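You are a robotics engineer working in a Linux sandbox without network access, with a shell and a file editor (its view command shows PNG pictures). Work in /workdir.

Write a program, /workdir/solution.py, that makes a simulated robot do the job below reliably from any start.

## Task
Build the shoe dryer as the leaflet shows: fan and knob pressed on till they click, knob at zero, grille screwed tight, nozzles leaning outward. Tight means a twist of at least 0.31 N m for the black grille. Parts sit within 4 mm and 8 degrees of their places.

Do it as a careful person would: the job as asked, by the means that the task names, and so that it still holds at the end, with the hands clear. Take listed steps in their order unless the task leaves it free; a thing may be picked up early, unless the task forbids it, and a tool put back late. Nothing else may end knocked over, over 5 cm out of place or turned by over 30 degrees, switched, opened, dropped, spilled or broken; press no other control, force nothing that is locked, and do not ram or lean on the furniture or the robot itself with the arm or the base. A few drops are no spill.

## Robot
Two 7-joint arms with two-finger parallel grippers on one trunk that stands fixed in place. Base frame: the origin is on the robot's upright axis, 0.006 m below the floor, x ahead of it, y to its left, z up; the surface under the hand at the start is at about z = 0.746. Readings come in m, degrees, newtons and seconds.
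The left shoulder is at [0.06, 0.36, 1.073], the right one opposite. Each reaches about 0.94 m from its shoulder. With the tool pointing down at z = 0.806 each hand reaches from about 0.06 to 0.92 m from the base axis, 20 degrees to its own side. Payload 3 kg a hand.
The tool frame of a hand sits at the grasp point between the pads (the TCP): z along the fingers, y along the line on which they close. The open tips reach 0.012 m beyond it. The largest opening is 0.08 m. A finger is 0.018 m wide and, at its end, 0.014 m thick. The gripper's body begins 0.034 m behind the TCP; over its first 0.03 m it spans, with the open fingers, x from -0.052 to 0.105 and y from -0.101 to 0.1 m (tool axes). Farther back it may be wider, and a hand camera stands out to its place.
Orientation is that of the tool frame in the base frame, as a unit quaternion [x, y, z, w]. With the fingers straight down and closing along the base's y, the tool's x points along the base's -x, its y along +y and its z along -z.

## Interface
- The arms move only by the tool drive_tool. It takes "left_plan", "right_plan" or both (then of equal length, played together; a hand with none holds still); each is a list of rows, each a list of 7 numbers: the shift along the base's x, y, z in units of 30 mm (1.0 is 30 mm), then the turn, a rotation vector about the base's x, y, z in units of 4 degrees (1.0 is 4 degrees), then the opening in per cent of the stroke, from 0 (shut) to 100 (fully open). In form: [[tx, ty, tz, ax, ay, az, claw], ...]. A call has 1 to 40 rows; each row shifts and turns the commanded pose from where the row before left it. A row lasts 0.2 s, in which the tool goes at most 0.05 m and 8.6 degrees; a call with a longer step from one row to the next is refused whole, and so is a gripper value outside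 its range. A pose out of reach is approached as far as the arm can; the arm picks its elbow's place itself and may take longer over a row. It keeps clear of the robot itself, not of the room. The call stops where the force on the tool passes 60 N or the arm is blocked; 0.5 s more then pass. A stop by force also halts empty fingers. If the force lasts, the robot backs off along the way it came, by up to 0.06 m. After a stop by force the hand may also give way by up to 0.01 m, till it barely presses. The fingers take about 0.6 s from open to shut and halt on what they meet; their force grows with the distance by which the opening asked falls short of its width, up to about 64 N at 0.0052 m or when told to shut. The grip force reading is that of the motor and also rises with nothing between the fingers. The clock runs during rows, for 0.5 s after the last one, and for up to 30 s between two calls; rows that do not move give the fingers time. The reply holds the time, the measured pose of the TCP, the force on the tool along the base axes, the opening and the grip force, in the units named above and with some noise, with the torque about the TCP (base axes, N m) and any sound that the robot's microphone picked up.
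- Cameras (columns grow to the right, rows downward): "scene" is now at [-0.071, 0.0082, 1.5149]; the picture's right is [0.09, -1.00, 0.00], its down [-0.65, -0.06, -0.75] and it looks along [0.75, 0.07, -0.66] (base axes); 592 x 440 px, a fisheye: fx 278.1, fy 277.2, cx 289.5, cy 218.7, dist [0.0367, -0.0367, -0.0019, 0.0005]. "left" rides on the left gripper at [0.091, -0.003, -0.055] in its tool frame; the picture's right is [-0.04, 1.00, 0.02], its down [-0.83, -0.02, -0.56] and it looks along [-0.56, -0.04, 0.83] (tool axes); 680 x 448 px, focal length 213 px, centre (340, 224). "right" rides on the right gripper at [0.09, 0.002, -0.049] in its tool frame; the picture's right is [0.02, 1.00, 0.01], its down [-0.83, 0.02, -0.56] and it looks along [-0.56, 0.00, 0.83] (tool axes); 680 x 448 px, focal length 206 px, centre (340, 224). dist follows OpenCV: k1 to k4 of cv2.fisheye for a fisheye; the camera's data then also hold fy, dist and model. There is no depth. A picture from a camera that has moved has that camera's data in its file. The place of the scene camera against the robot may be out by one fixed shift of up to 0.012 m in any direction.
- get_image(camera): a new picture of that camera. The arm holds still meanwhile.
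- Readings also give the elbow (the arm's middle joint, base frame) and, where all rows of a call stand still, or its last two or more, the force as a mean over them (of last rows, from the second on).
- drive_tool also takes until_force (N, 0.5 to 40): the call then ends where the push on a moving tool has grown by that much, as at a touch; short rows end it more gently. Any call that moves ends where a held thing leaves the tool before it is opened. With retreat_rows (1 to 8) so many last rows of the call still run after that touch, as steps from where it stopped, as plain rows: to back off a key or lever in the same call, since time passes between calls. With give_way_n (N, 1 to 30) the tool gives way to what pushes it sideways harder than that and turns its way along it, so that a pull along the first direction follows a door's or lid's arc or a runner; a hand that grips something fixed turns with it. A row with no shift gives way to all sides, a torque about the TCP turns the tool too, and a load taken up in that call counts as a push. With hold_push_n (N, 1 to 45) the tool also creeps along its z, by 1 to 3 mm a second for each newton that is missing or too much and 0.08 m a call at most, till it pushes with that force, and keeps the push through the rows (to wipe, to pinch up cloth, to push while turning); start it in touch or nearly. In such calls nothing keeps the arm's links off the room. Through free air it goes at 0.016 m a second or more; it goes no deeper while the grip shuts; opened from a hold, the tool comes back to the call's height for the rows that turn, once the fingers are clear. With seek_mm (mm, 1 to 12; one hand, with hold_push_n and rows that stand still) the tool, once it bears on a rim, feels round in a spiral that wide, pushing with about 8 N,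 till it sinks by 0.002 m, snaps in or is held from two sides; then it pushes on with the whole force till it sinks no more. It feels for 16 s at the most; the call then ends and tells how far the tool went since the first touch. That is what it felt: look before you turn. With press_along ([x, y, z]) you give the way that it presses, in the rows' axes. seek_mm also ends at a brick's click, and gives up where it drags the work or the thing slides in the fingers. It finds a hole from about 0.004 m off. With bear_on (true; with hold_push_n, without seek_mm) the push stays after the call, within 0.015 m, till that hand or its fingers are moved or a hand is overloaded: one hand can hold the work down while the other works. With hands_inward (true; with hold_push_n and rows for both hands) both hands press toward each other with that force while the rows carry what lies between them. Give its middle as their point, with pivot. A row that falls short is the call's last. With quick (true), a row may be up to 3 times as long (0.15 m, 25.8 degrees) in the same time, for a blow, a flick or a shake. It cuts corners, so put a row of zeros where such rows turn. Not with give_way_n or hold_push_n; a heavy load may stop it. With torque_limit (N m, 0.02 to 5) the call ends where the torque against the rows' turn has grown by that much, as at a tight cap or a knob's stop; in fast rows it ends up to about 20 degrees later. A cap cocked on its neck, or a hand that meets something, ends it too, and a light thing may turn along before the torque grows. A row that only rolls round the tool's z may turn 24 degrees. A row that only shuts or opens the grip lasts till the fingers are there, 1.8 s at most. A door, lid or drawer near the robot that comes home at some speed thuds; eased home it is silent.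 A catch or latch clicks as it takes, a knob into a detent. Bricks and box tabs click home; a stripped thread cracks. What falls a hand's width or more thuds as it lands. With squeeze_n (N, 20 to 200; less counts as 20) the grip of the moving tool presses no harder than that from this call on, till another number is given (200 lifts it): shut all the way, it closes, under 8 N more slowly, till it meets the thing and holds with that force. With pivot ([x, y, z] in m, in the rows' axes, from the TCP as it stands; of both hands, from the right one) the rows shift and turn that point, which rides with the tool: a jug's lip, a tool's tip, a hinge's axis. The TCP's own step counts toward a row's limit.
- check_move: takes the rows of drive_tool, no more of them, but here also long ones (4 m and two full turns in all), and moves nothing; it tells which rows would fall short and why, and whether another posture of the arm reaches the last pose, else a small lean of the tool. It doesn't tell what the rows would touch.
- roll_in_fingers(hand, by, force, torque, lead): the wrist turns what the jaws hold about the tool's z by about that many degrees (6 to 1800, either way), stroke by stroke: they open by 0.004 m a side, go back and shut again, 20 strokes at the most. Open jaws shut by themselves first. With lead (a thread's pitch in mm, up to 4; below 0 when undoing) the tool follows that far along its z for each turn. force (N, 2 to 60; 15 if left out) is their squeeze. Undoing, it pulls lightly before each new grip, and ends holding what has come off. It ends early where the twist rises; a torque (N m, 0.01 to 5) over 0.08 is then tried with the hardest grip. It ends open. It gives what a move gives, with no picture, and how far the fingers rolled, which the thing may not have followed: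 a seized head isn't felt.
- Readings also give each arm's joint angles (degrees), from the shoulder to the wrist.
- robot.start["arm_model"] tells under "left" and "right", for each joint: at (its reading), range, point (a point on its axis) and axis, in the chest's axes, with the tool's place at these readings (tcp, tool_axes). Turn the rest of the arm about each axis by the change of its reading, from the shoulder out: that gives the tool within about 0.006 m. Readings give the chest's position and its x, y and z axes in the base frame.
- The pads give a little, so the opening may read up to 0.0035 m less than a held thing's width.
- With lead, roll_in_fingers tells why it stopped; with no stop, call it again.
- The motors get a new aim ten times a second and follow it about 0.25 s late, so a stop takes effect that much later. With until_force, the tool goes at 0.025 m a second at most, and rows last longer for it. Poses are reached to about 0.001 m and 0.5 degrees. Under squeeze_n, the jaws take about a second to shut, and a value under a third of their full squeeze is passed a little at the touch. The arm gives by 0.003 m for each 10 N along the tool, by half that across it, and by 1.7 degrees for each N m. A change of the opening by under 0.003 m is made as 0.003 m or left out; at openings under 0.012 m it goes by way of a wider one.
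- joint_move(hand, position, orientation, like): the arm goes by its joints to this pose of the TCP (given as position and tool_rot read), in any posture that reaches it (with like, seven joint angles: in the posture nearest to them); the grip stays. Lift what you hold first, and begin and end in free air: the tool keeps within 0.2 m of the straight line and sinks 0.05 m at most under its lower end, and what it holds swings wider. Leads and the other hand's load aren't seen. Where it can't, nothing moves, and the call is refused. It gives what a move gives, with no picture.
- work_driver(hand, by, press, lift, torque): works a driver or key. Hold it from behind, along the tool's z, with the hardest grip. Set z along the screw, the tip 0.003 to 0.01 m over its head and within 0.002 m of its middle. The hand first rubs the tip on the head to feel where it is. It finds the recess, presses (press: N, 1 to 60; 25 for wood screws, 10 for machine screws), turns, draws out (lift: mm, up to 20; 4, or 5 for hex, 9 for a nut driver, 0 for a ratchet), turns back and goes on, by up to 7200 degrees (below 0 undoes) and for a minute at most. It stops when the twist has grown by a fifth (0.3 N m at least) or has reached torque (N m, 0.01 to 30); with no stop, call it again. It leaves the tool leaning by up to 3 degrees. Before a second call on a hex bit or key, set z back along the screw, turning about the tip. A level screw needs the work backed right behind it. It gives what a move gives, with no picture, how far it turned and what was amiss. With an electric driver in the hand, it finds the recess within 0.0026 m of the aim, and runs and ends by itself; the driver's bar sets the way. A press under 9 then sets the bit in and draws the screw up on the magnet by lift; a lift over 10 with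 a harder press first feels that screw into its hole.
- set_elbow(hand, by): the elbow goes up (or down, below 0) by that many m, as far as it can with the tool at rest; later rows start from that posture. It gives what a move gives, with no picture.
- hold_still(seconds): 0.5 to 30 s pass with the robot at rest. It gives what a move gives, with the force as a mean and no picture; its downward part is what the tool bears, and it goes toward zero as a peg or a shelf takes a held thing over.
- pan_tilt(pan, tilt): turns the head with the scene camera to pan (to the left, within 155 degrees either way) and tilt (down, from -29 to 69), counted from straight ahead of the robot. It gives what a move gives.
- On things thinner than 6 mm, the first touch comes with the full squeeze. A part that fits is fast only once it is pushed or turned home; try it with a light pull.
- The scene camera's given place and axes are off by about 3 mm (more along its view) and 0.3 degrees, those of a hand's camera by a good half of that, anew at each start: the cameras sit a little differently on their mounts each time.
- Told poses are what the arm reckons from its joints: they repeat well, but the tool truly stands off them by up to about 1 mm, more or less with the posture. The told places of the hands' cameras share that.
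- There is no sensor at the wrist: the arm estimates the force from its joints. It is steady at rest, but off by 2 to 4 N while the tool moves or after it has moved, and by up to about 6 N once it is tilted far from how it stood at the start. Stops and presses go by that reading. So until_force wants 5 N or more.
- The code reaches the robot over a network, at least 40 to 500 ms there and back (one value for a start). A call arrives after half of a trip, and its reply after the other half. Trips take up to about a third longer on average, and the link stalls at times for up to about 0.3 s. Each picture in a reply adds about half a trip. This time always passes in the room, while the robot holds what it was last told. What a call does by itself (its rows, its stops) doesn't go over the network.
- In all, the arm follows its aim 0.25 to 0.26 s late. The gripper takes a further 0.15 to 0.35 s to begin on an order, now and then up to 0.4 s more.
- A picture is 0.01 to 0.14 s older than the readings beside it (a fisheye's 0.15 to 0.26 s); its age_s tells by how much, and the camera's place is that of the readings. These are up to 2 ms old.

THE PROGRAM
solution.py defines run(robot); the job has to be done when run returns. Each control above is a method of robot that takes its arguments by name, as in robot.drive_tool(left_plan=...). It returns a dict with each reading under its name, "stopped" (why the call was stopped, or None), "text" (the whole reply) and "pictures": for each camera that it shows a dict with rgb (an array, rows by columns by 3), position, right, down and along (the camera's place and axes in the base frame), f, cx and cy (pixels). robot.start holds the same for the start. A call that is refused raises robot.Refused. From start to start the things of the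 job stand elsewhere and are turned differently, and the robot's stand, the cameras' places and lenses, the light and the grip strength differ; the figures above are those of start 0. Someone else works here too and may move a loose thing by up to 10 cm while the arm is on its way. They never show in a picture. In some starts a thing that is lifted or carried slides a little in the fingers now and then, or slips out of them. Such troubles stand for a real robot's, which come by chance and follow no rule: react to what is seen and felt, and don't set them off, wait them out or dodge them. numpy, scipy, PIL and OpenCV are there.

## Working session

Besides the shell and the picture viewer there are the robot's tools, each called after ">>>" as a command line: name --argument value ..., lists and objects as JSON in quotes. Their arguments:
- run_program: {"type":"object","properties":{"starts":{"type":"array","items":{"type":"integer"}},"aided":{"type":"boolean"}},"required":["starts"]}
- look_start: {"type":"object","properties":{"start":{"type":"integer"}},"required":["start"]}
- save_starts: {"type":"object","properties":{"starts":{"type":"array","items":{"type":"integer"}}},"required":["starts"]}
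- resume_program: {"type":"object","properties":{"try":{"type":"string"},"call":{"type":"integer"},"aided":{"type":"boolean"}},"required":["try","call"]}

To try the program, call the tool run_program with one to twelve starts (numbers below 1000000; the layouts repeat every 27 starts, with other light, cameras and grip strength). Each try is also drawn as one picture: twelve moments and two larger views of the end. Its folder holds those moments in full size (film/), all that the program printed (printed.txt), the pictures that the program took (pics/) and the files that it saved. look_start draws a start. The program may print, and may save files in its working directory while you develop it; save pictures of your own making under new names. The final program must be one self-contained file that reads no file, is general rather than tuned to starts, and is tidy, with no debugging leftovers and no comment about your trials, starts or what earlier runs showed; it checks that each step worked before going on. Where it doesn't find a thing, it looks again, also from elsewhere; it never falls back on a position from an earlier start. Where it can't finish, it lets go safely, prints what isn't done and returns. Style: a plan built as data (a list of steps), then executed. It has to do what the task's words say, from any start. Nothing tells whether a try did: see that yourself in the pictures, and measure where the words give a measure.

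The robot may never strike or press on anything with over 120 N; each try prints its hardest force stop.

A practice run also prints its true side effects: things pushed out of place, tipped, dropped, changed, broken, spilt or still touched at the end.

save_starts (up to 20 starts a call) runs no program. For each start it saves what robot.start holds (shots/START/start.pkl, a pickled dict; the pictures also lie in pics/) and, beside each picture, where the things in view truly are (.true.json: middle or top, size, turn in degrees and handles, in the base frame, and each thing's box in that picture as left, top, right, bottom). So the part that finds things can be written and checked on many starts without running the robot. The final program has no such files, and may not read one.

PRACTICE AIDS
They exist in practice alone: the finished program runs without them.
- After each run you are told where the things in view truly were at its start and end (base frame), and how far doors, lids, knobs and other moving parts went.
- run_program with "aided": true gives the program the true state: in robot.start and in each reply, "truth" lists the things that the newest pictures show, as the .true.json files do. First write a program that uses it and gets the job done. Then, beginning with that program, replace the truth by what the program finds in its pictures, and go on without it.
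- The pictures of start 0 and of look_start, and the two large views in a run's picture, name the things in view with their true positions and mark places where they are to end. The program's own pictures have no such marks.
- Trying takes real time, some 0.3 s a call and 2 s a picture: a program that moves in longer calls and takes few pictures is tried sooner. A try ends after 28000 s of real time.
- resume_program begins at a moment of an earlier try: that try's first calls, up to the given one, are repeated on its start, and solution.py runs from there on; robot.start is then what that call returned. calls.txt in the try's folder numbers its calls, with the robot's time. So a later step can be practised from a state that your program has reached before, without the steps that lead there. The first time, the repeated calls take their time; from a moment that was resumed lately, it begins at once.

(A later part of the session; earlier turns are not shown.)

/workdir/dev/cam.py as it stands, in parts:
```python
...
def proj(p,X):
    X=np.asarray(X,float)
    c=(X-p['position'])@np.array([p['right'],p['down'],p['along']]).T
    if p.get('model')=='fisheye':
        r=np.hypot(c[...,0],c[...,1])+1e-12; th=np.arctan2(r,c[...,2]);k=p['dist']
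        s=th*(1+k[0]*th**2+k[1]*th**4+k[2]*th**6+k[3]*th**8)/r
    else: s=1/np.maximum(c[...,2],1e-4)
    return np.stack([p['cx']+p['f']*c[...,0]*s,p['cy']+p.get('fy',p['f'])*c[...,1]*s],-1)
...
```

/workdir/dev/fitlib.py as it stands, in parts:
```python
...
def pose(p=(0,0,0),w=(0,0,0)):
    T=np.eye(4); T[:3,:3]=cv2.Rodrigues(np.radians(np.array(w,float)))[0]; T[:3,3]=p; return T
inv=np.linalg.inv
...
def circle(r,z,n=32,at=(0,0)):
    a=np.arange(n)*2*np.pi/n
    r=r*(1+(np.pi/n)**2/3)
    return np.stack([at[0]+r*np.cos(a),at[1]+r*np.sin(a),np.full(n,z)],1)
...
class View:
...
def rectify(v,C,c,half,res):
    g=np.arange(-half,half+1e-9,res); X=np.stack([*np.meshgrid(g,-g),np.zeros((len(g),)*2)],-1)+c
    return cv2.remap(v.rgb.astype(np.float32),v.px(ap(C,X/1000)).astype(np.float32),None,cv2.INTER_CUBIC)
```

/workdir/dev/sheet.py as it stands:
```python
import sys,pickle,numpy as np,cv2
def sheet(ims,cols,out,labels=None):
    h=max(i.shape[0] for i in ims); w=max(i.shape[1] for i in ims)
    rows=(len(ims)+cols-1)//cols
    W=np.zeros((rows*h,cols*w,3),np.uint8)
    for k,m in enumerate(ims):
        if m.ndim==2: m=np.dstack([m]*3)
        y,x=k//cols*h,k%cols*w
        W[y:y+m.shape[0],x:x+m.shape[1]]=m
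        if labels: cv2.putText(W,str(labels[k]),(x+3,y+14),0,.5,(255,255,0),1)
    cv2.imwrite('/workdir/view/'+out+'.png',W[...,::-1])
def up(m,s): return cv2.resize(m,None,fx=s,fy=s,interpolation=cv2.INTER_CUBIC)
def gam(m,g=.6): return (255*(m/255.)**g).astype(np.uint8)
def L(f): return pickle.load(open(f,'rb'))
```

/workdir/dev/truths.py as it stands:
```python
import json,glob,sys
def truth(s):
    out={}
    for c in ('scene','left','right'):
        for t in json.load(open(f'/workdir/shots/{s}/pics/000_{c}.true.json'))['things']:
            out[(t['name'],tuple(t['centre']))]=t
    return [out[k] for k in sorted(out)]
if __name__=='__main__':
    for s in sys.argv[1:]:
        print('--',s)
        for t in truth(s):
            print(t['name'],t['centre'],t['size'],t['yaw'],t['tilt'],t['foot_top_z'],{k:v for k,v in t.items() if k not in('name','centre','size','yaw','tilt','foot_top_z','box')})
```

View /workdir/view/sv2.png

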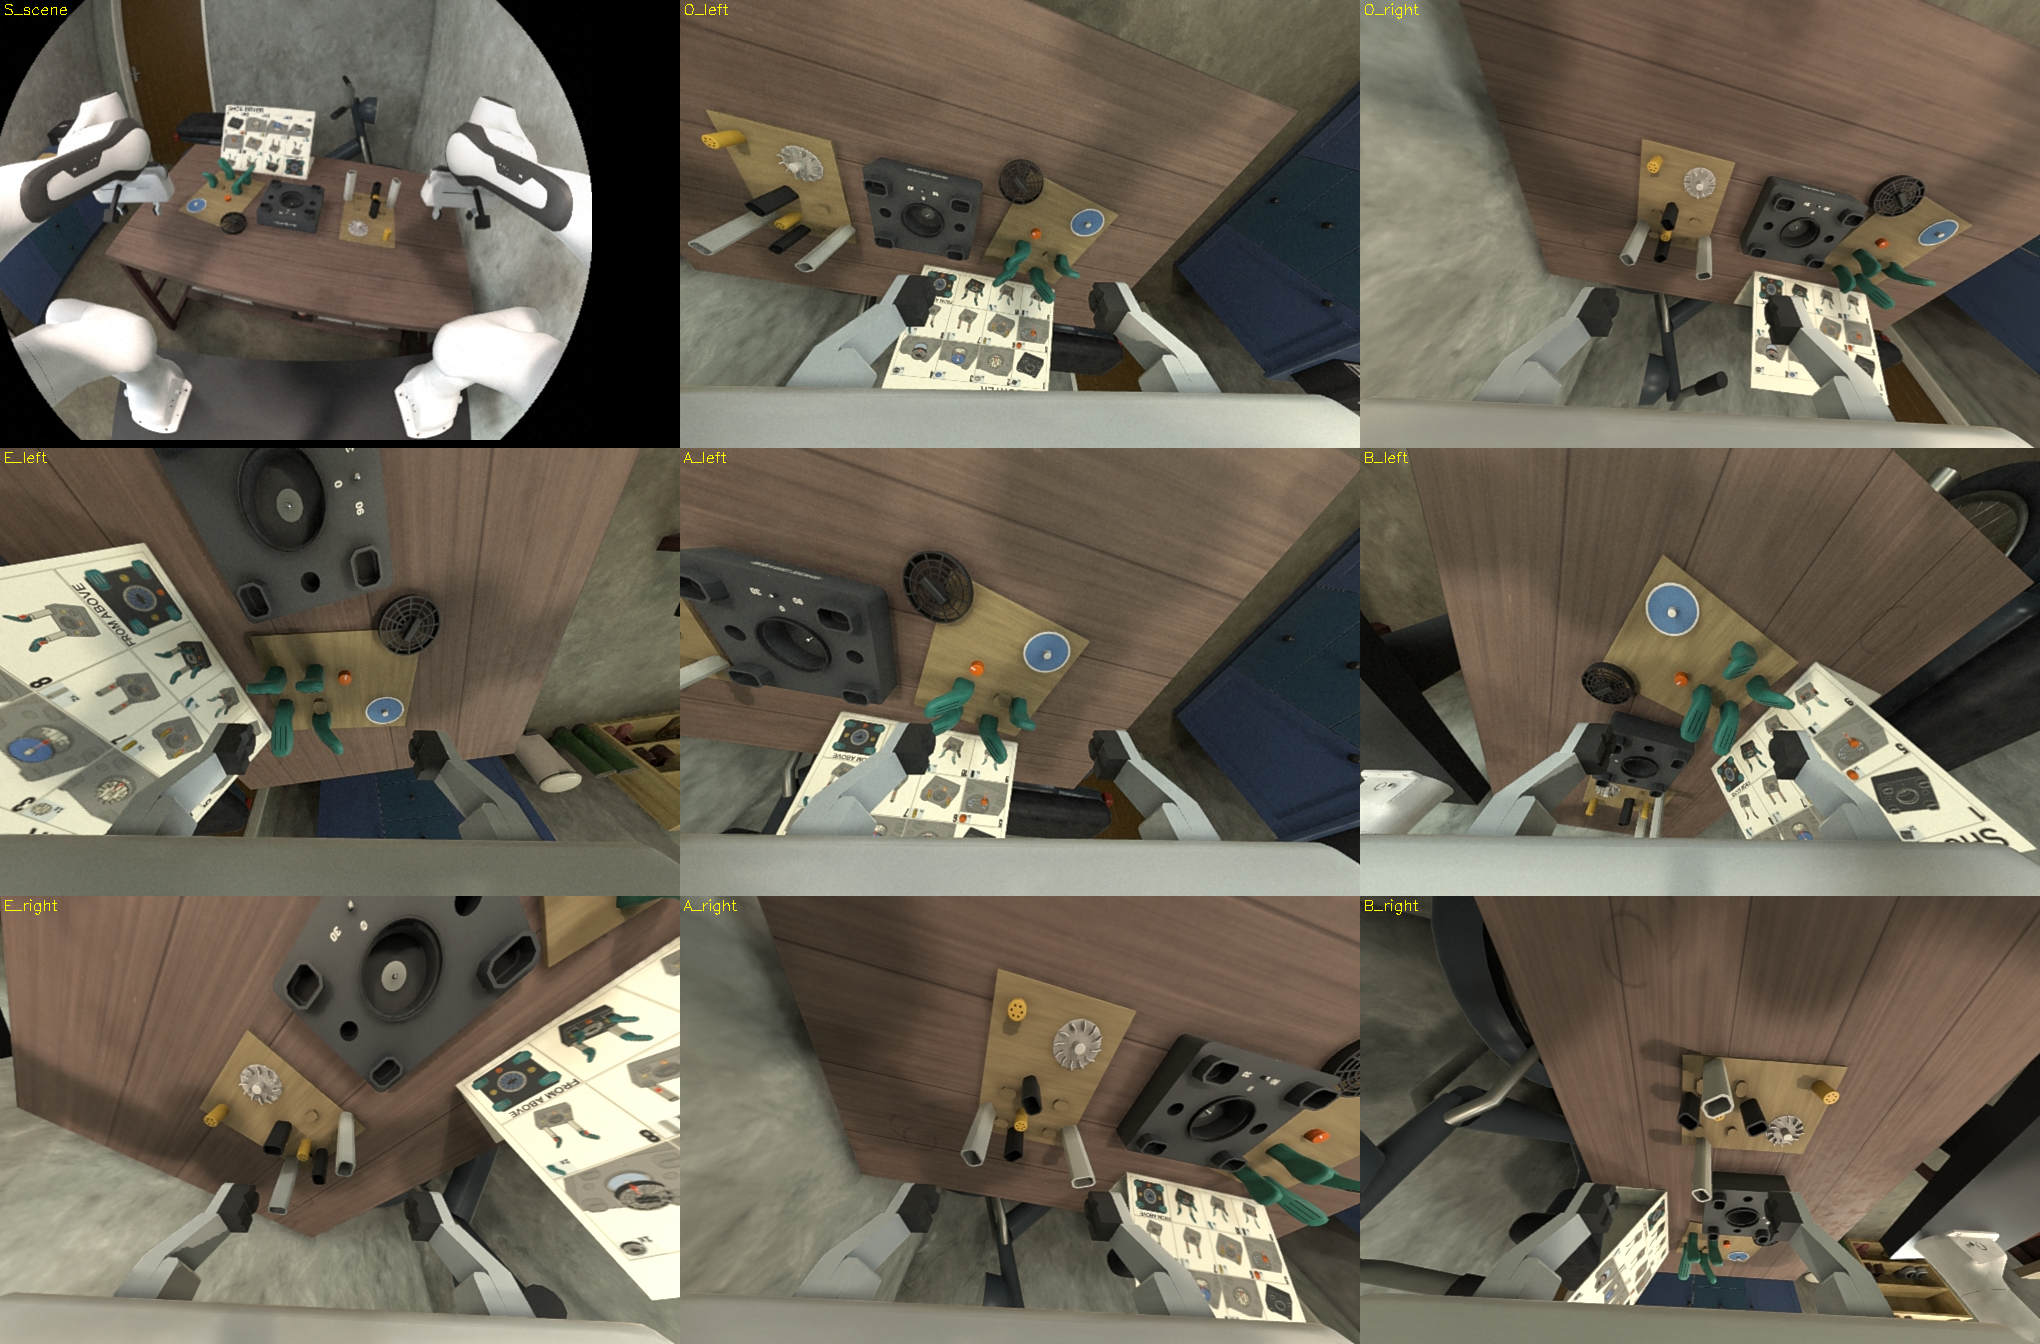

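View /workdir/view/sv23.png

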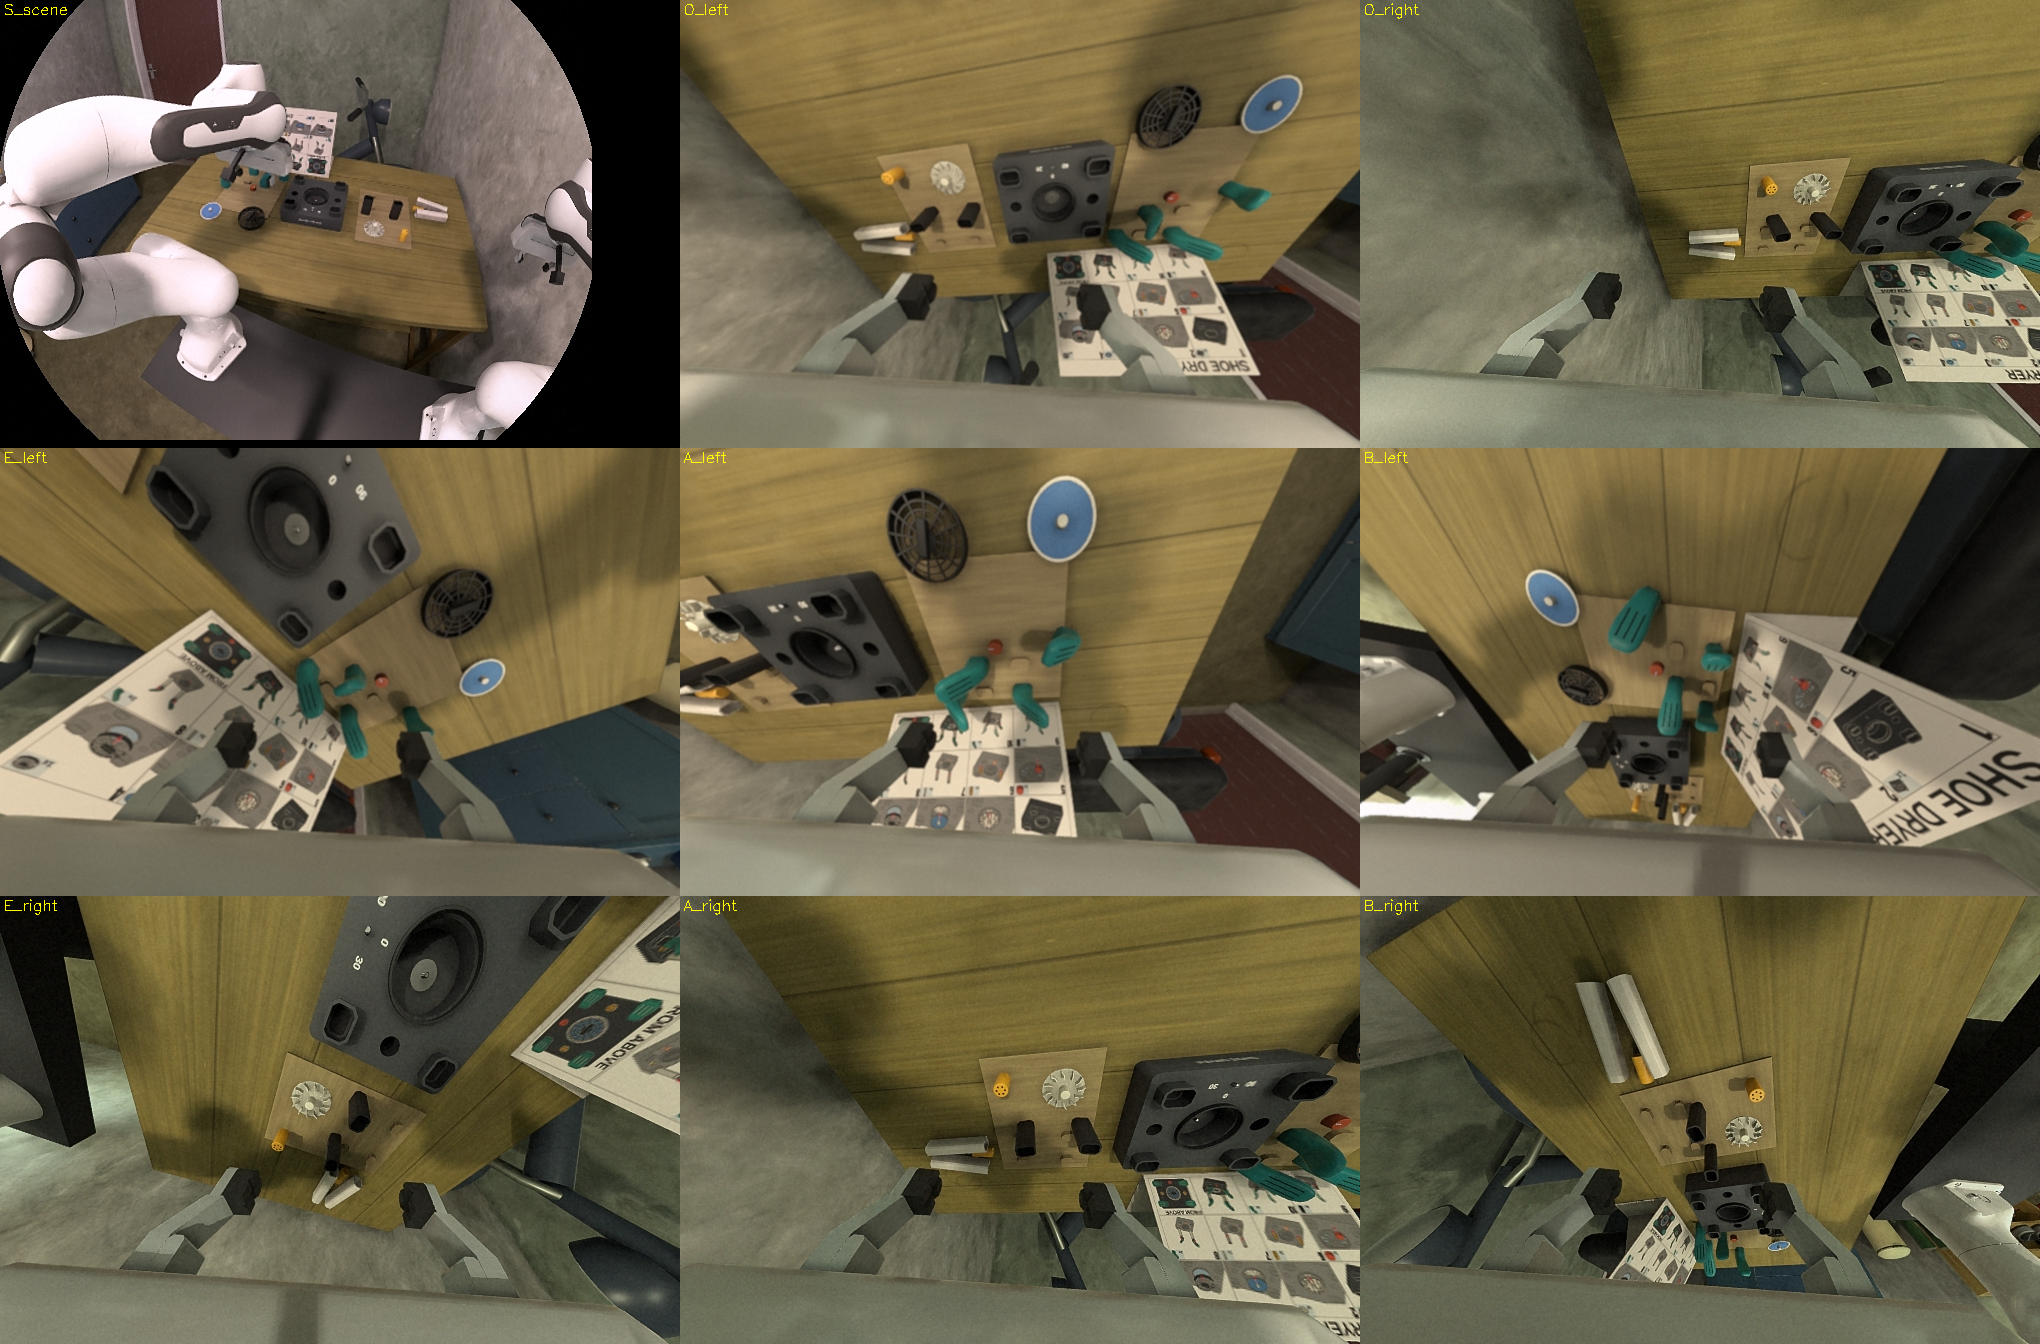

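```bash
cd /workdir/dev; cat > leaf.py <<'E'
from sheet import *; from cam import *; from truths import truth
from scipy.spatial.transform import Rotation as Rot
ims=[];S=list(range(32))+[54,55]
for s in S:
    T=truth(s); t=[t for t in T if 'leaflet' in t['name']][0]; st=L(f'../shots/{s}/start.pkl')
    B=[t for t in T if 'base' in t['name']][0]
    if s<27: print(s,t['centre'],t['size'],t['yaw'],B['centre'],B['yaw'],B['size'][0])
    a,b=np.meshgrid(np.linspace(-.5,.5,330),np.linspace(.5,-.5,250))
    X=Rot.from_euler('z',t['yaw'],degrees=True).apply((np.stack([a,b,b],-1)*t['size']).reshape(-1,3)).reshape(250,330,3)+t['centre']
    p=st['pictures']['scene']
    m=cv2.remap(p['rgb'],proj(p,X).astype(np.float32),None,cv2.INTER_CUBIC).astype(float)
    ims.append(np.clip(m/np.percentile(m,80,axis=(0,1))*235,0,255).astype(np.uint8))
sheet(ims,6,'a',S)
st=L('../shots/0/start.pkl'); print(st['arm_model']); print({k:v for k,v in st['pictures']['left'].items() if k!='rgb'})
E
python leaf.py; python truths.py 23
```

```text
-- 23
black grille [0.489, 0.494, 0.771] [0.105, 0.105, 0.034] -6.0 6 [0.748, 0.794] {}
blue filter [0.46, 0.675, 0.761] [0.09, 0.09, 0.015] -116.0 6 [0.747, 0.775] {}
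long white duct [0.799, -0.167, 0.768] [0.037, 0.028, 0.138] -168.0 90 [0.749, 0.787] {}
long white duct [0.859, -0.165, 0.768] [0.037, 0.028, 0.138] 177.0 90 [0.749, 0.787] {}
nozzle board [0.644, 0.584, 0.758] [0.253, 0.283, 0.019] -83.0 0 [0.749, 0.768] {}
orange timer knob [0.648, 0.582, 0.765] [0.028, 0.028, 0.017] -179.0 0 [0.756, 0.773] {}
shoe dryer base [0.659, 0.297, 0.79] [0.237, 0.217, 0.081] -80.0 0 [0.749, 0.83] {}
short black duct [0.709, 0.101, 0.796] [0.037, 0.028, 0.079] -86.0 0 [0.757, 0.836] {}
short black duct [0.729, -0.013, 0.796] [0.037, 0.028, 0.079] 108.0 0 [0.757, 0.836] {}
teal nozzle [0.618, 0.697, 0.807] [0.072, 0.046, 0.101] -105.0 0 [0.756, 0.858] {}
teal nozzle [0.693, 0.533, 0.807] [0.072, 0.046, 0.101] -83.0 0 [0.756, 0.858] {}
teal nozzle [0.749, 0.654, 0.807] [0.072, 0.046, 0.101] 99.0 0 [0.756, 0.858] {}
teal nozzle [0.769, 0.506, 0.807] [0.072, 0.046, 0.101] 91.0 0 [0.756, 0.858] {}
white fan wheel [0.635, 0.048, 0.77] [0.079, 0.079, 0.027] -80.0 0 [0.757, 0.784] {}
yellow charcoal cartridge [0.625, -0.064, 0.782] [0.025, 0.025, 0.049] -80.0 0 [0.757, 0.806] {}
yellow charcoal cartridge [0.817, -0.109, 0.762] [0.025, 0.025, 0.049] -177.0 90 [0.745, 0.778] {}Traceback (most recent call last):
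  File "/workdir/dev/leaf.py", line 5, in <module>
    T=truth(s); t=[t for t in T if 'leaflet' in t['name']][0]; st=L(f'../shots/{s}/start.pkl')
                  ~~~~~~~~~~~~~~~~~~~~~~~~~~~~~~~~~~~~~~~~^^^
IndexError: list index out of range
```

View /workdir/view/a.png

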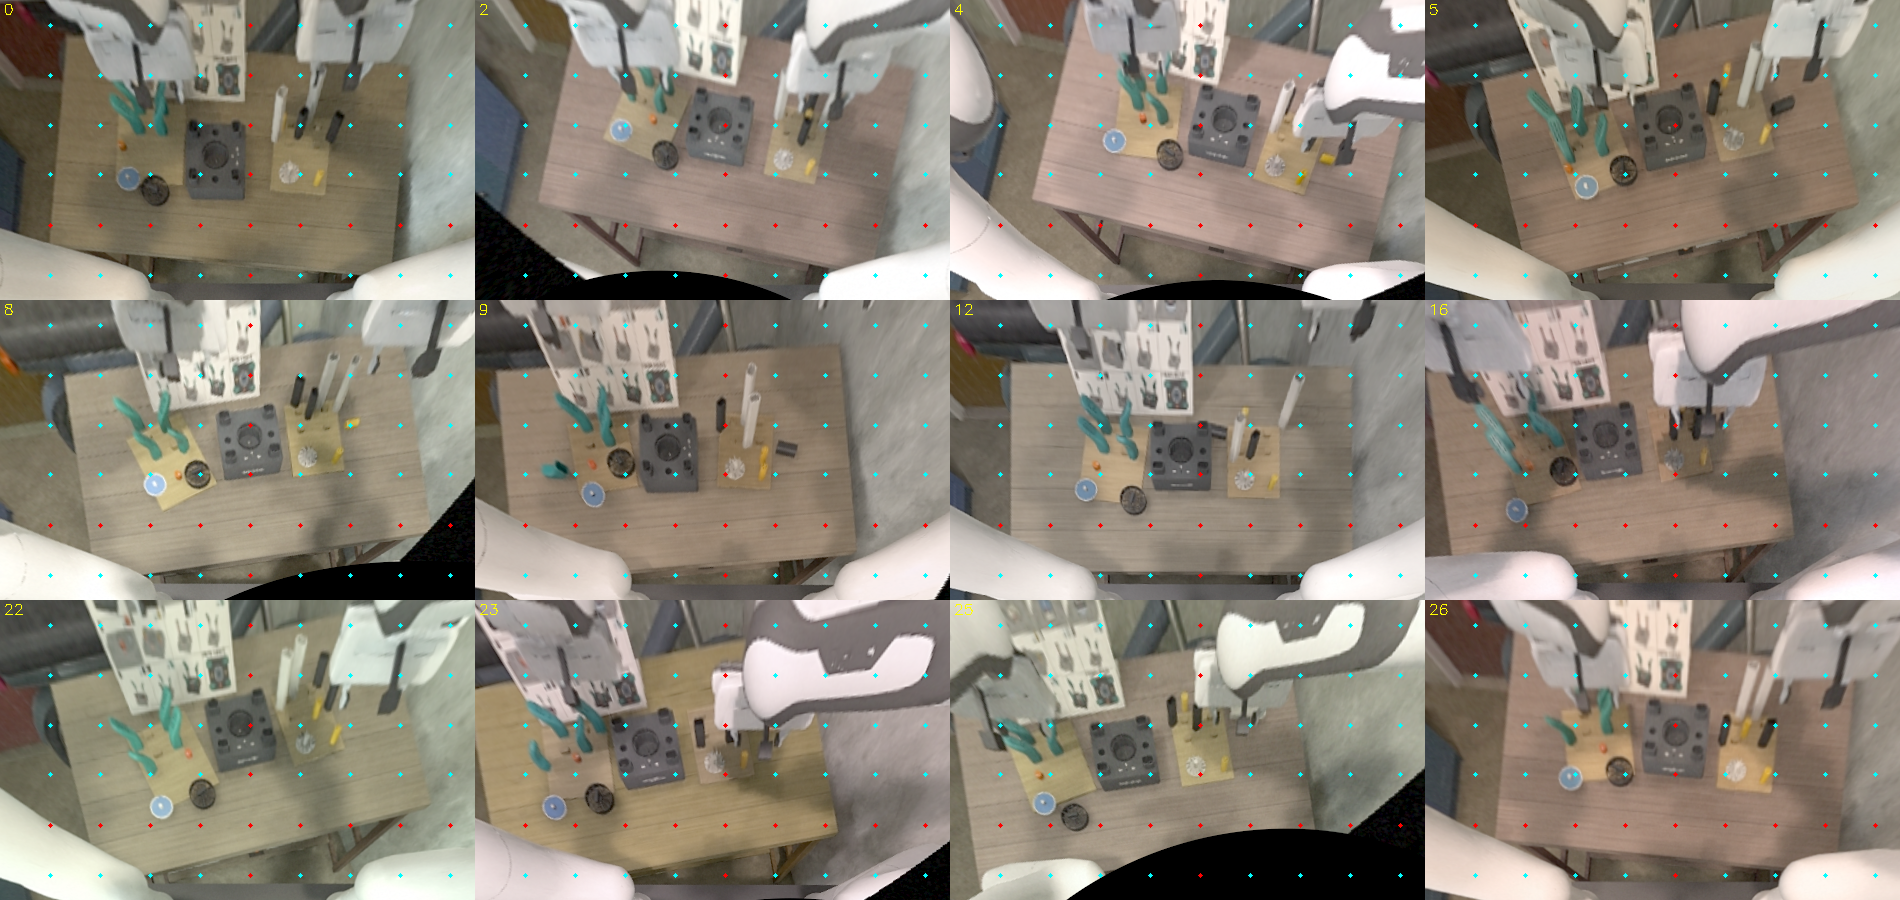

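```bash
cd /workdir/dev; cat > leaf.py <<'E'
from sheet import *; from cam import *; from truths import truth
import glob
from scipy.spatial.transform import Rotation as Rot
ims=[];S=[2,4,5,8,9,12,16,23,24]
for s in S:
    T={(t['name']):t for f in glob.glob(f'../runs/012_start{s}/?_*.pkl') for t in L(f)['truth']}
    if s==2: print(list(T))
    t=[t for n,t in T.items() if 'leaflet' in n][0]
    print(s,[(n[:8],t.get('centre'),t.get('size'),t.get('yaw')) for n,t in T.items() if any(k in n for k in('leaflet','table','board','bench'))])
    a,b=np.meshgrid(np.linspace(-.5,.5,520),np.linspace(.5,-.5,390))
    X=Rot.from_euler('z',t['yaw'],degrees=True).apply((np.stack([a,b,b],-1)*t['size']).reshape(-1,3)).reshape(390,520,3)+t['centre']
    p=L(f'../runs/012_start{s}/O_left.pkl')
    m=cv2.remap(p['rgb'],proj(p,X).astype(np.float32),None,cv2.INTER_CUBIC).astype(float)
    ims.append(np.clip(m/np.percentile(m,80,axis=(0,1))*235,0,255).astype(np.uint8))
sheet(ims,3,'a',S)
st=L('../shots/0/start.pkl'); print(st['arm_model']); print({k:v for k,v in st['pictures']['left'].items() if k!='rgb'})
E
python leaf.py
```

```text
['shoe dryer base', 'short black duct', 'teal nozzle', 'long white duct', 'yellow charcoal cartridge', 'blue filter', 'white fan wheel', 'black grille', 'orange timer knob', 'duct board', 'nozzle board']Traceback (most recent call last):
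  File "/workdir/dev/leaf.py", line 8, in <module>
    t=[t for n,t in T.items() if 'leaflet' in n][0]
      ~~~~~~~~~~~~~~~~~~~~~~~~~~~~~~~~~~~~~~~~~~^^^
IndexError: list index out of range
```

View /workdir/view/a.png

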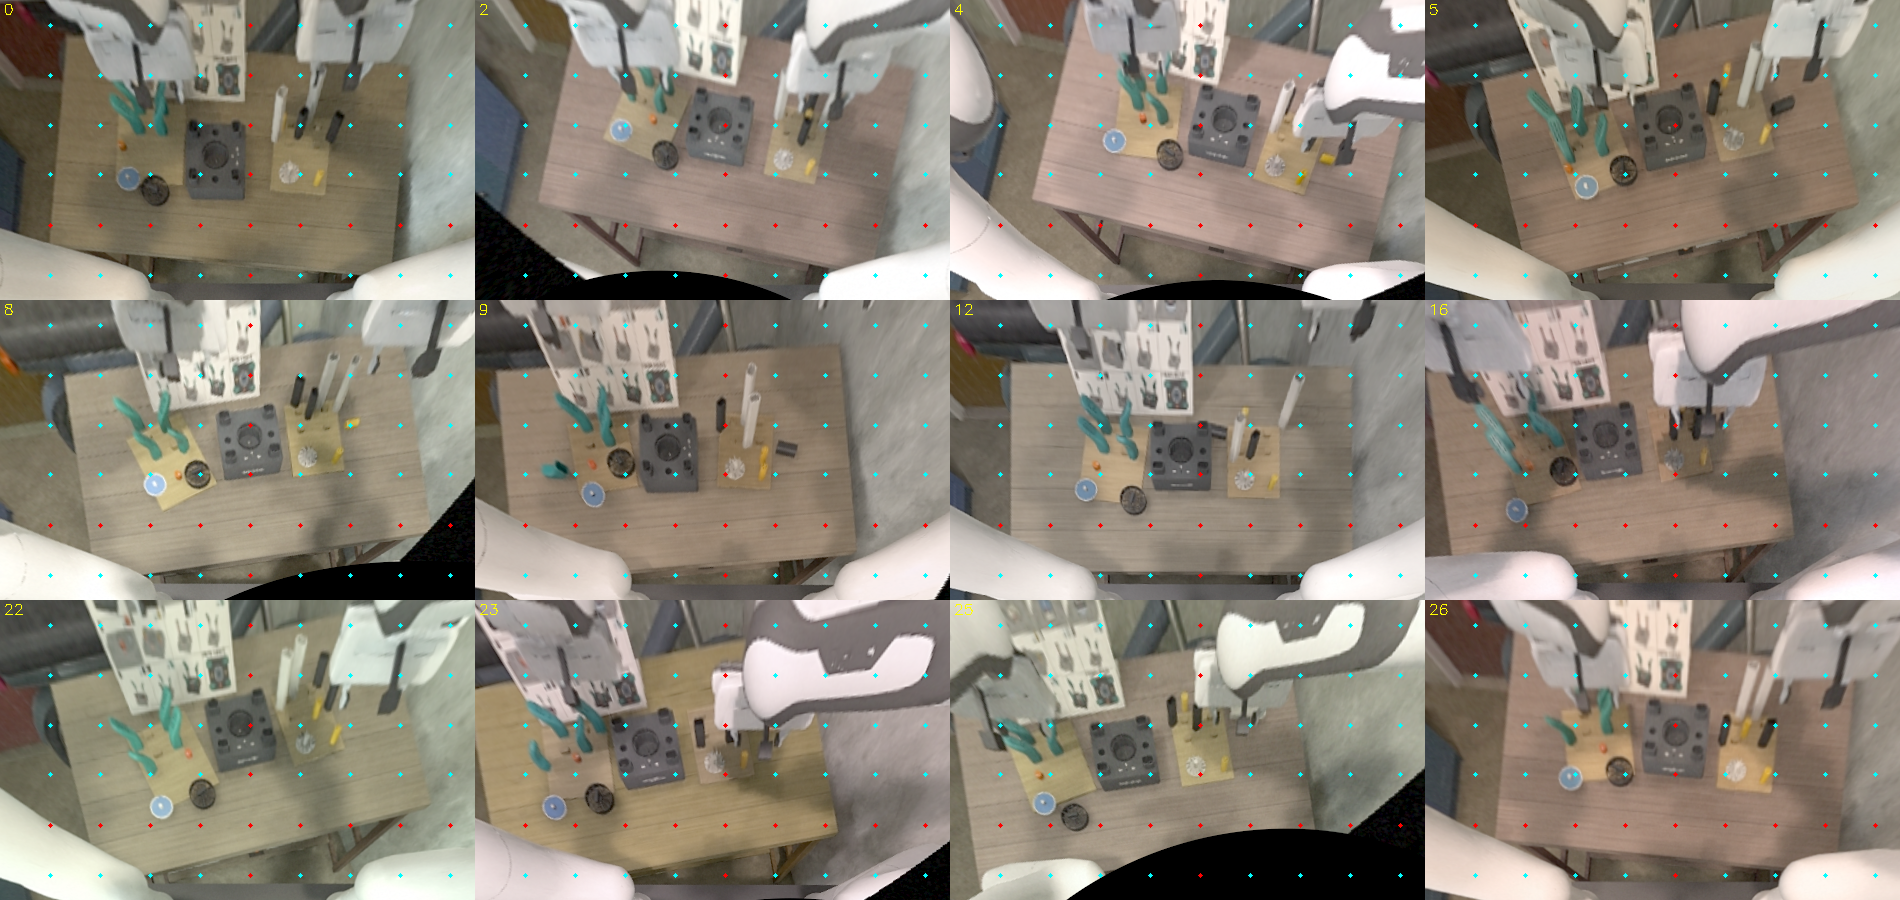

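```bash
cd /workdir/dev; cat > leaf.py <<'E'
from sheet import *; from cam import *; from truths import truth
import glob
from scipy.spatial.transform import Rotation as Rot
ims=[];S=[2,4,5,8,9,12,16,23,24]
for s in S:
    p=L(f'../runs/012_start{s}/O_left.pkl')
    B=[t for t in p['truth'] if 'base' in t['name']][0]; yaw=(B['yaw']+45)%90-45-90
    R=Rot.from_euler('z',yaw,degrees=True)
    a,b=np.meshgrid(np.linspace(-.7,.7,520),np.linspace(.65,-.75,390))
    X=R.apply((np.stack([a,b,b],-1)*[.42,.193,.265]+[-.13,.27,.09]).reshape(-1,3)).reshape(390,520,3)+B['centre']
    m=cv2.remap(p['rgb'],proj(p,X).astype(np.float32),None,cv2.INTER_CUBIC).astype(float)
    ims.append(np.clip(m/np.percentile(m,85,axis=(0,1))*235,0,255).astype(np.uint8))
sheet(ims,3,'a',S)
st=L('../shots/0/start.pkl'); print(st['arm_model']); print({k:v for k,v in st['pictures']['left'].items() if k!='rgb'})
E
python leaf.py
```

```text
{'left': {'at': [11.34, -9.79, 5.44, 133.81, 1.07, 55.92, 16.02], 'range': [[-164.0, 164.0], [-99.0, 99.0], [-164.0, 164.0], [6.0, 174.0], [-164.0, 164.0], [-33.0, 179.0], [-209.0, 119.0]], 'point': [[0.06, 0.36, 0.0], [0.06, 0.36, 0.0], [0.0073, 0.3706, 0.3114], [0.0851, 0.347, 0.3254], [0.4348, 0.2446, 0.1786], [0.4348, 0.2446, 0.1786], [0.5194, 0.2202, 0.0716]], 'axis': [[0.0, 0.0, -1.0], [0.1967, 0.9805, 0.0], [0.1667, -0.0334, -0.9854], [0.2873, 0.9577, 0.0161], [-0.796, 0.2294, 0.5601], [0.2773, 0.9608, 0.0006], [-0.0004, -0.0005, 1.0]], 'slides': [False, False, False, False, False, False, False], 'tcp': [0.5194, 0.2203, -0.0284], 'tool_axes': [[-1.0, 0.0013, -0.0004], [0.0013, 1.0, 0.0005], [0.0004, 0.0005, -1.0]]}, 'right': {'at': [14.23, -8.3, 5.44, 128.79, 0.93, 59.5, 19.17], 'range': [[-164.0, 164.0], [-99.0, 99.0], [-164.0, 164.0], [6.0, 174.0], [-164.0, 164.0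], [-33.0, 179.0], [-209.0, 119.0]], 'point': [[0.06, -0.36, 0.0], [0.06, -0.36, 0.0], [0.0158, -0.3712, 0.3127], [0.0926, -0.3437, 0.3245], [0.4442, -0.2201, 0.2006], [0.4442, -0.2201, 0.2006], [0.5273, -0.1913, 0.0936]], 'axis': [[0.0, 0.0, 1.0], [-0.2459, 0.9693, 0.0], [-0.14, -0.0355, 0.9895], [-0.3357, 0.9419, -0.0137], [0.8138, 0.2827, -0.5078], [-0.3279, 0.9447, 0.0003], [-0.0004, 0.0002, -1.0]], 'slides': [False, False, False, False, False, False, False], 'tcp': [0.5273, -0.1912, -0.0064], 'tool_axes': [[-1.0, 0.0004, 0.0004], [0.0004, 1.0, 0.0002], [-0.0004, 0.0002, -1.0]]}}
{'position': array([0.4277, 0.2177, 1.0985]), 'right': array([ 0.0409,  0.999 , -0.0183]), 'down': array([ 0.8294, -0.0238,  0.5582]), 'along': array([ 0.5572, -0.038 , -0.8295]), 'f': 213.4, 'cx': 340.0, 'cy': 224.0, 'age_s': 0.04}
```

View /workdir/view/a.png

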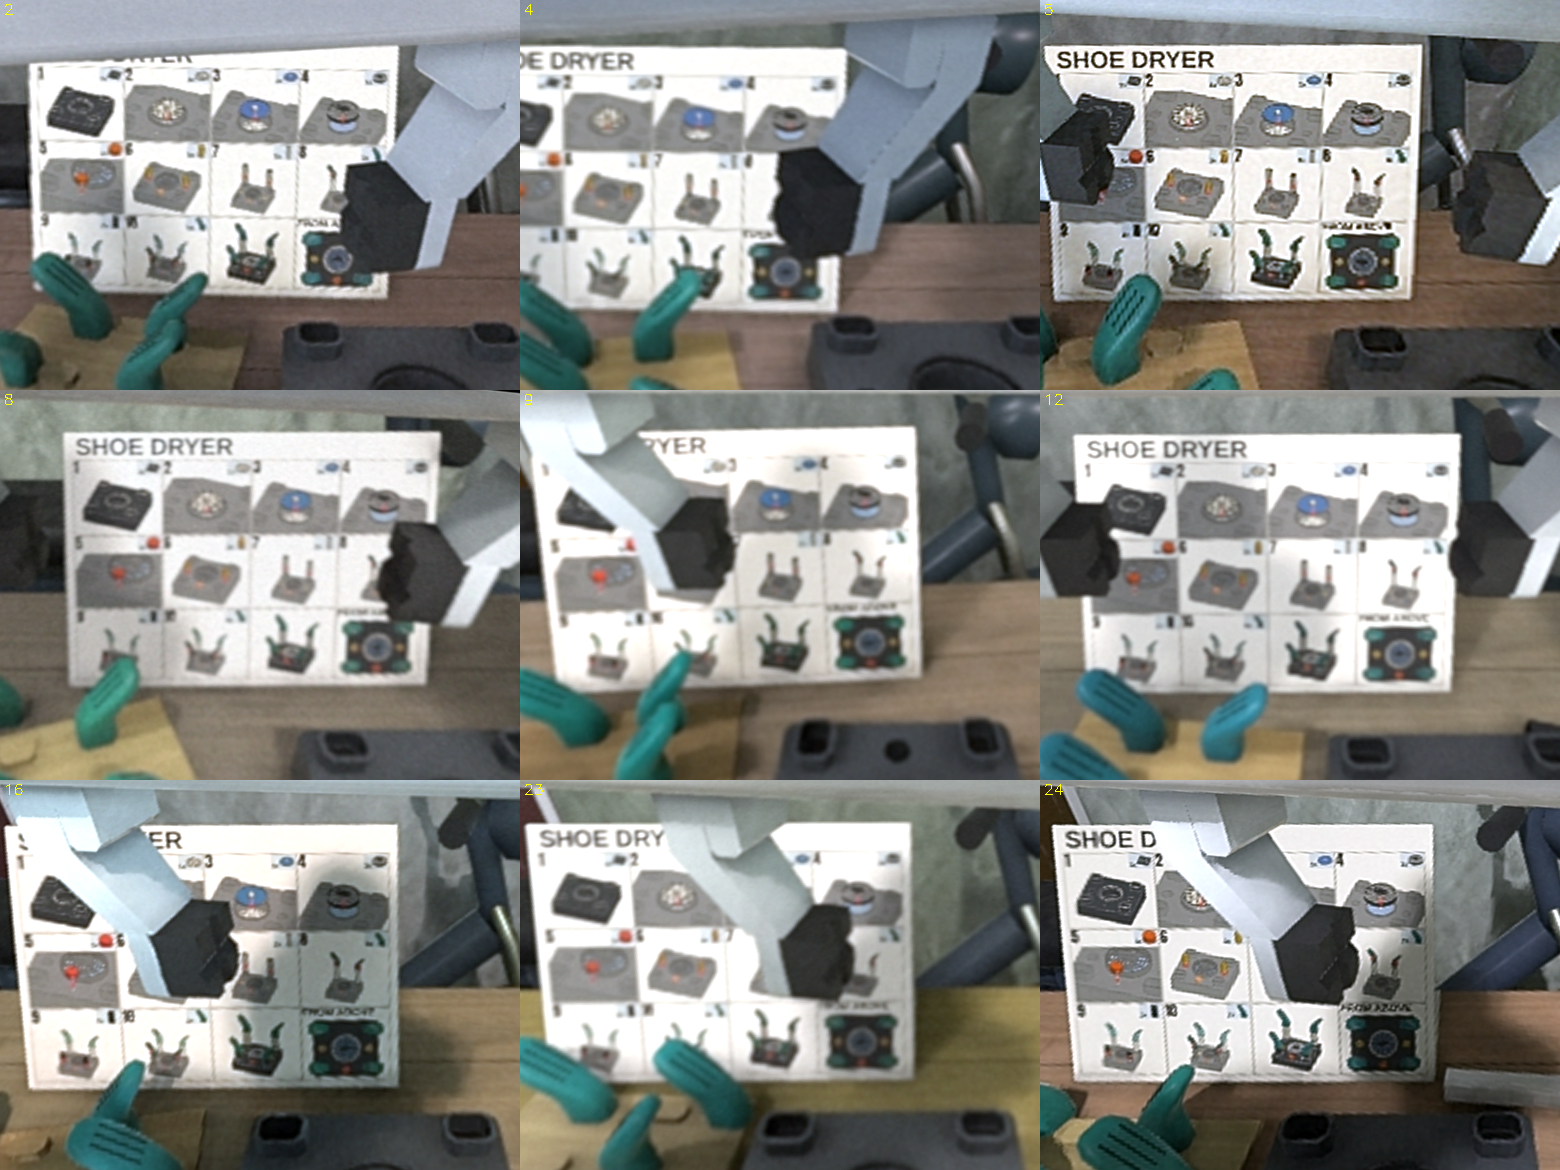

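```bash
cd /workdir/dev; cat > col.py <<'E'
from sheet import *; from cam import *; from truths import truth
import glob
D={}
def add(s,p):
    T=truth(s); I=p['rgb'].astype(float); ref=np.median(I[-25:,200:480],(0,1))
    B=[t for t in T if 'base' in t['name']][0]; z0=B['foot_top_z'][0]
    pts=[('table',[B['centre'][0]-.2,B['centre'][1]+d,z0]) for d in(-.1,.1)]
    for t in T:
        n=t['name']; c=np.array(t['centre']); a=np.radians(t['yaw'])
        if 'filter' in n: c+=[-.025,0,-.004]
        if 'fan' in n: c+=[-.018,0,-.011]
        if 'grille' in n: c+=[0,0,.012]
        if 'base' in n: c+=[-.06,.04,.018]
        if 'board' in n: c+=[-.03,0,0]
        pts.append((n,c))
    for n,c in pts:
        u,v=proj(p,c).round().astype(int)
        if 3<u<676 and 3<v<280: D.setdefault(n,[]).append([s,*np.median(I[v-1:v+2,u-1:u+2],(0,1)),*ref,np.median(I[:280].mean(2))])
for s in list(range(32))+[54,55]:
    st=L(f'../shots/{s}/start.pkl')
    for c in('left','right'): add(s,st['pictures'][c])
    for f in glob.glob(f'../runs/012_start{s}/[A-E]_*.pkl'): add(s,L(f))
pickle.dump(D,open('col.pkl','wb'))
C={'table':(140,90,40),'board':(200,170,120),'base':(90,90,90),'short':(0,0,0),'grille':(120,0,120),'nozzle':(0,170,130),'long':(255,0,255),'fan':(0,200,255),'filter':(0,0,255),'knob':(255,0,0),'cart':(230,200,0)}
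ims=[np.full((700,700,3),255,np.uint8) for _ in range(2)]
for m in ims: m[::100]=220; m[:,::100]=220
for n,d in D.items():
    d=np.array(d); l=np.log((d[:,1:4]+4)/(d[:,4:7]+4)); u=l[:,0]-l[:,1]; v=l[:,2]-l[:,1]; b=l.max(1)
    col=[c for k,c in C.items() if k in n][0]
    print(f'{n:26}',*[np.percentile(x,[3,15,50,85,97]).round(2) for x in(u,v,b)],np.percentile(d[:,1:4].max(1),[3,50,97]))
    for x,y,z in zip(u,v,b):
        cv2.circle(ims[0],(int(400+x*200),int(200-y*200)),2,col,-1); cv2.circle(ims[1],(int(400+(x-y)*100),int(200-z*200)),2,col,-1)
print(np.percentile(d[:,5],[0,5,50,95,100]))
sheet(ims,2,'a')
E
python col.py
```

```text
table                      [0.06 0.1  0.17 0.23 0.28] [-0.43 -0.3  -0.16 -0.09 -0.04] [-0.62 -0.38 -0.11  0.14  0.39] [ 87.   123.   157.86]
black grille               [-0.03 -0.02  0.01  0.05  0.1 ] [-0.08 -0.03  0.02  0.06  0.09] [-1.66 -1.32 -0.9  -0.64 -0.3 ] [20. 52. 74.]
blue filter                [-0.43 -0.38 -0.32 -0.27 -0.24] [0.23 0.26 0.33 0.38 0.42] [-0.5  -0.23  0.14  0.48  0.7 ] [ 82.05 142.   221.56]
duct board                 [0.11 0.14 0.18 0.23 0.28] [-0.49 -0.4  -0.33 -0.26 -0.19] [-0.72 -0.57 -0.12  0.21  0.31] [ 64.74 122.   169.04]
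long white duct            [-0.02  0.    0.02  0.05  0.08] [-0.1  -0.07 -0.04 -0.    0.04] [-0.39 -0.15  0.07  0.28  0.51] [ 69.03 145.   217.84]
orange timer knob          [0.23 0.42 0.69 0.86 0.97] [-2.11 -1.12 -0.46 -0.17 -0.02] [-0.54 -0.26  0.19  0.45  0.56] [ 64. 166. 222.]
shoe dryer base            [-0.05 -0.03 -0.    0.03  0.08] [-0.06 -0.01  0.04  0.08  0.11] [-1.33 -1.06 -0.66 -0.31 -0.04] [ 31.  65. 101.]
short black duct           [-0.05 -0.01  0.03  0.09  0.17] [-0.18 -0.11 -0.04  0.04  0.09] [-2.6  -1.71 -1.44 -1.21 -0.35] [ 4.18 29.   63.1 ]
teal nozzle                [-1.1  -0.94 -0.76 -0.6  -0.45] [-0.22 -0.14 -0.04  0.07  0.13] [-1.13 -0.9  -0.5  -0.11  0.08] [ 41.    78.   132.04]
white fan wheel            [0.01 0.02 0.05 0.08 0.13] [-0.16 -0.1  -0.05  0.02  0.03] [-0.57 -0.19  0.08  0.38  0.75] [ 79.96 153.   215.6 ]
yellow charcoal cartridge  [0.11 0.17 0.25 0.34 0.41] [-2.57 -1.7  -1.2  -0.83 -0.23] [-0.68 -0.25  0.06  0.37  0.55] [ 67.56 142.   223.12]
nozzle board               [-0.35  0.11  0.15  0.22  0.24] [-0.44 -0.4  -0.33 -0.25 -0.14] [-0.66 -0.48 -0.09  0.3   0.39] [ 73.94 126.5  178.12]
[ 85.    90.8  128.   192.55 216.  ]
```

View /workdir/view/a.png

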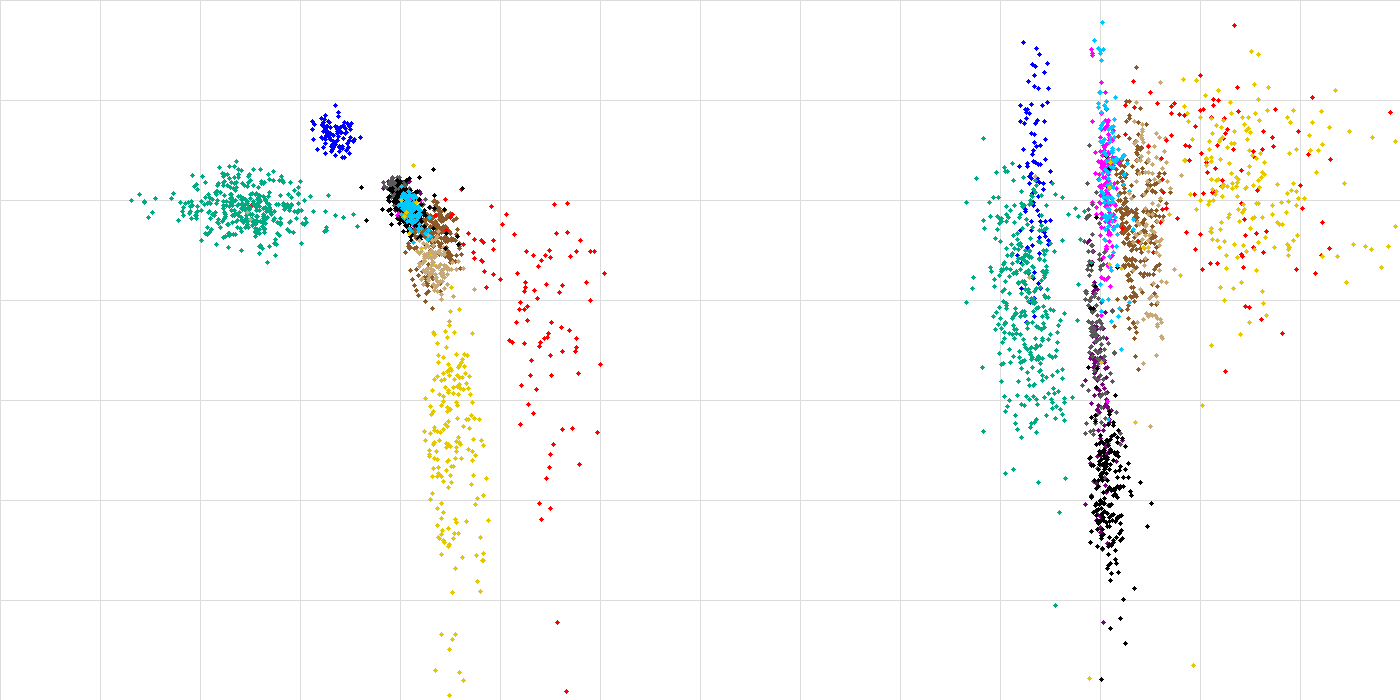

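```bash
cd /workdir/dev; cat > det.py <<'E'
from fitlib import *; from sheet import *
R4='/workdir/runs/004_start0/';R5='/workdir/runs/005_start0/'
ims=[]
def r(f,c,half):
    v=View(f); M=pose([.0015,-.002,.001]) if v.cam=='right' else pose([0,.001,.005])
    ims.append(gam(np.clip(rectify(v,inv(v.T@M),c,half,half/150),0,255)[:300,:300],.8))
r(R4+'carttop_right.pkl',[546,-256,802.5],20); r(R4+'knobtop_left.pkl',[685,492,770],20); r(R4+'fantop_right.pkl',[585,-151,767],50);r(R4+'dialtop_left.pkl',[543,60,805],50)
sheet(ims,4,'a')
sheet([L(R5+n+'.pkl')['rgb'] for n in('noz_held_left','long_held_right','cart_held_right','fan_held_right','grille_held_left','filter_held_left')],3,'b')
E
python det.py
```

```text
(no output)
```

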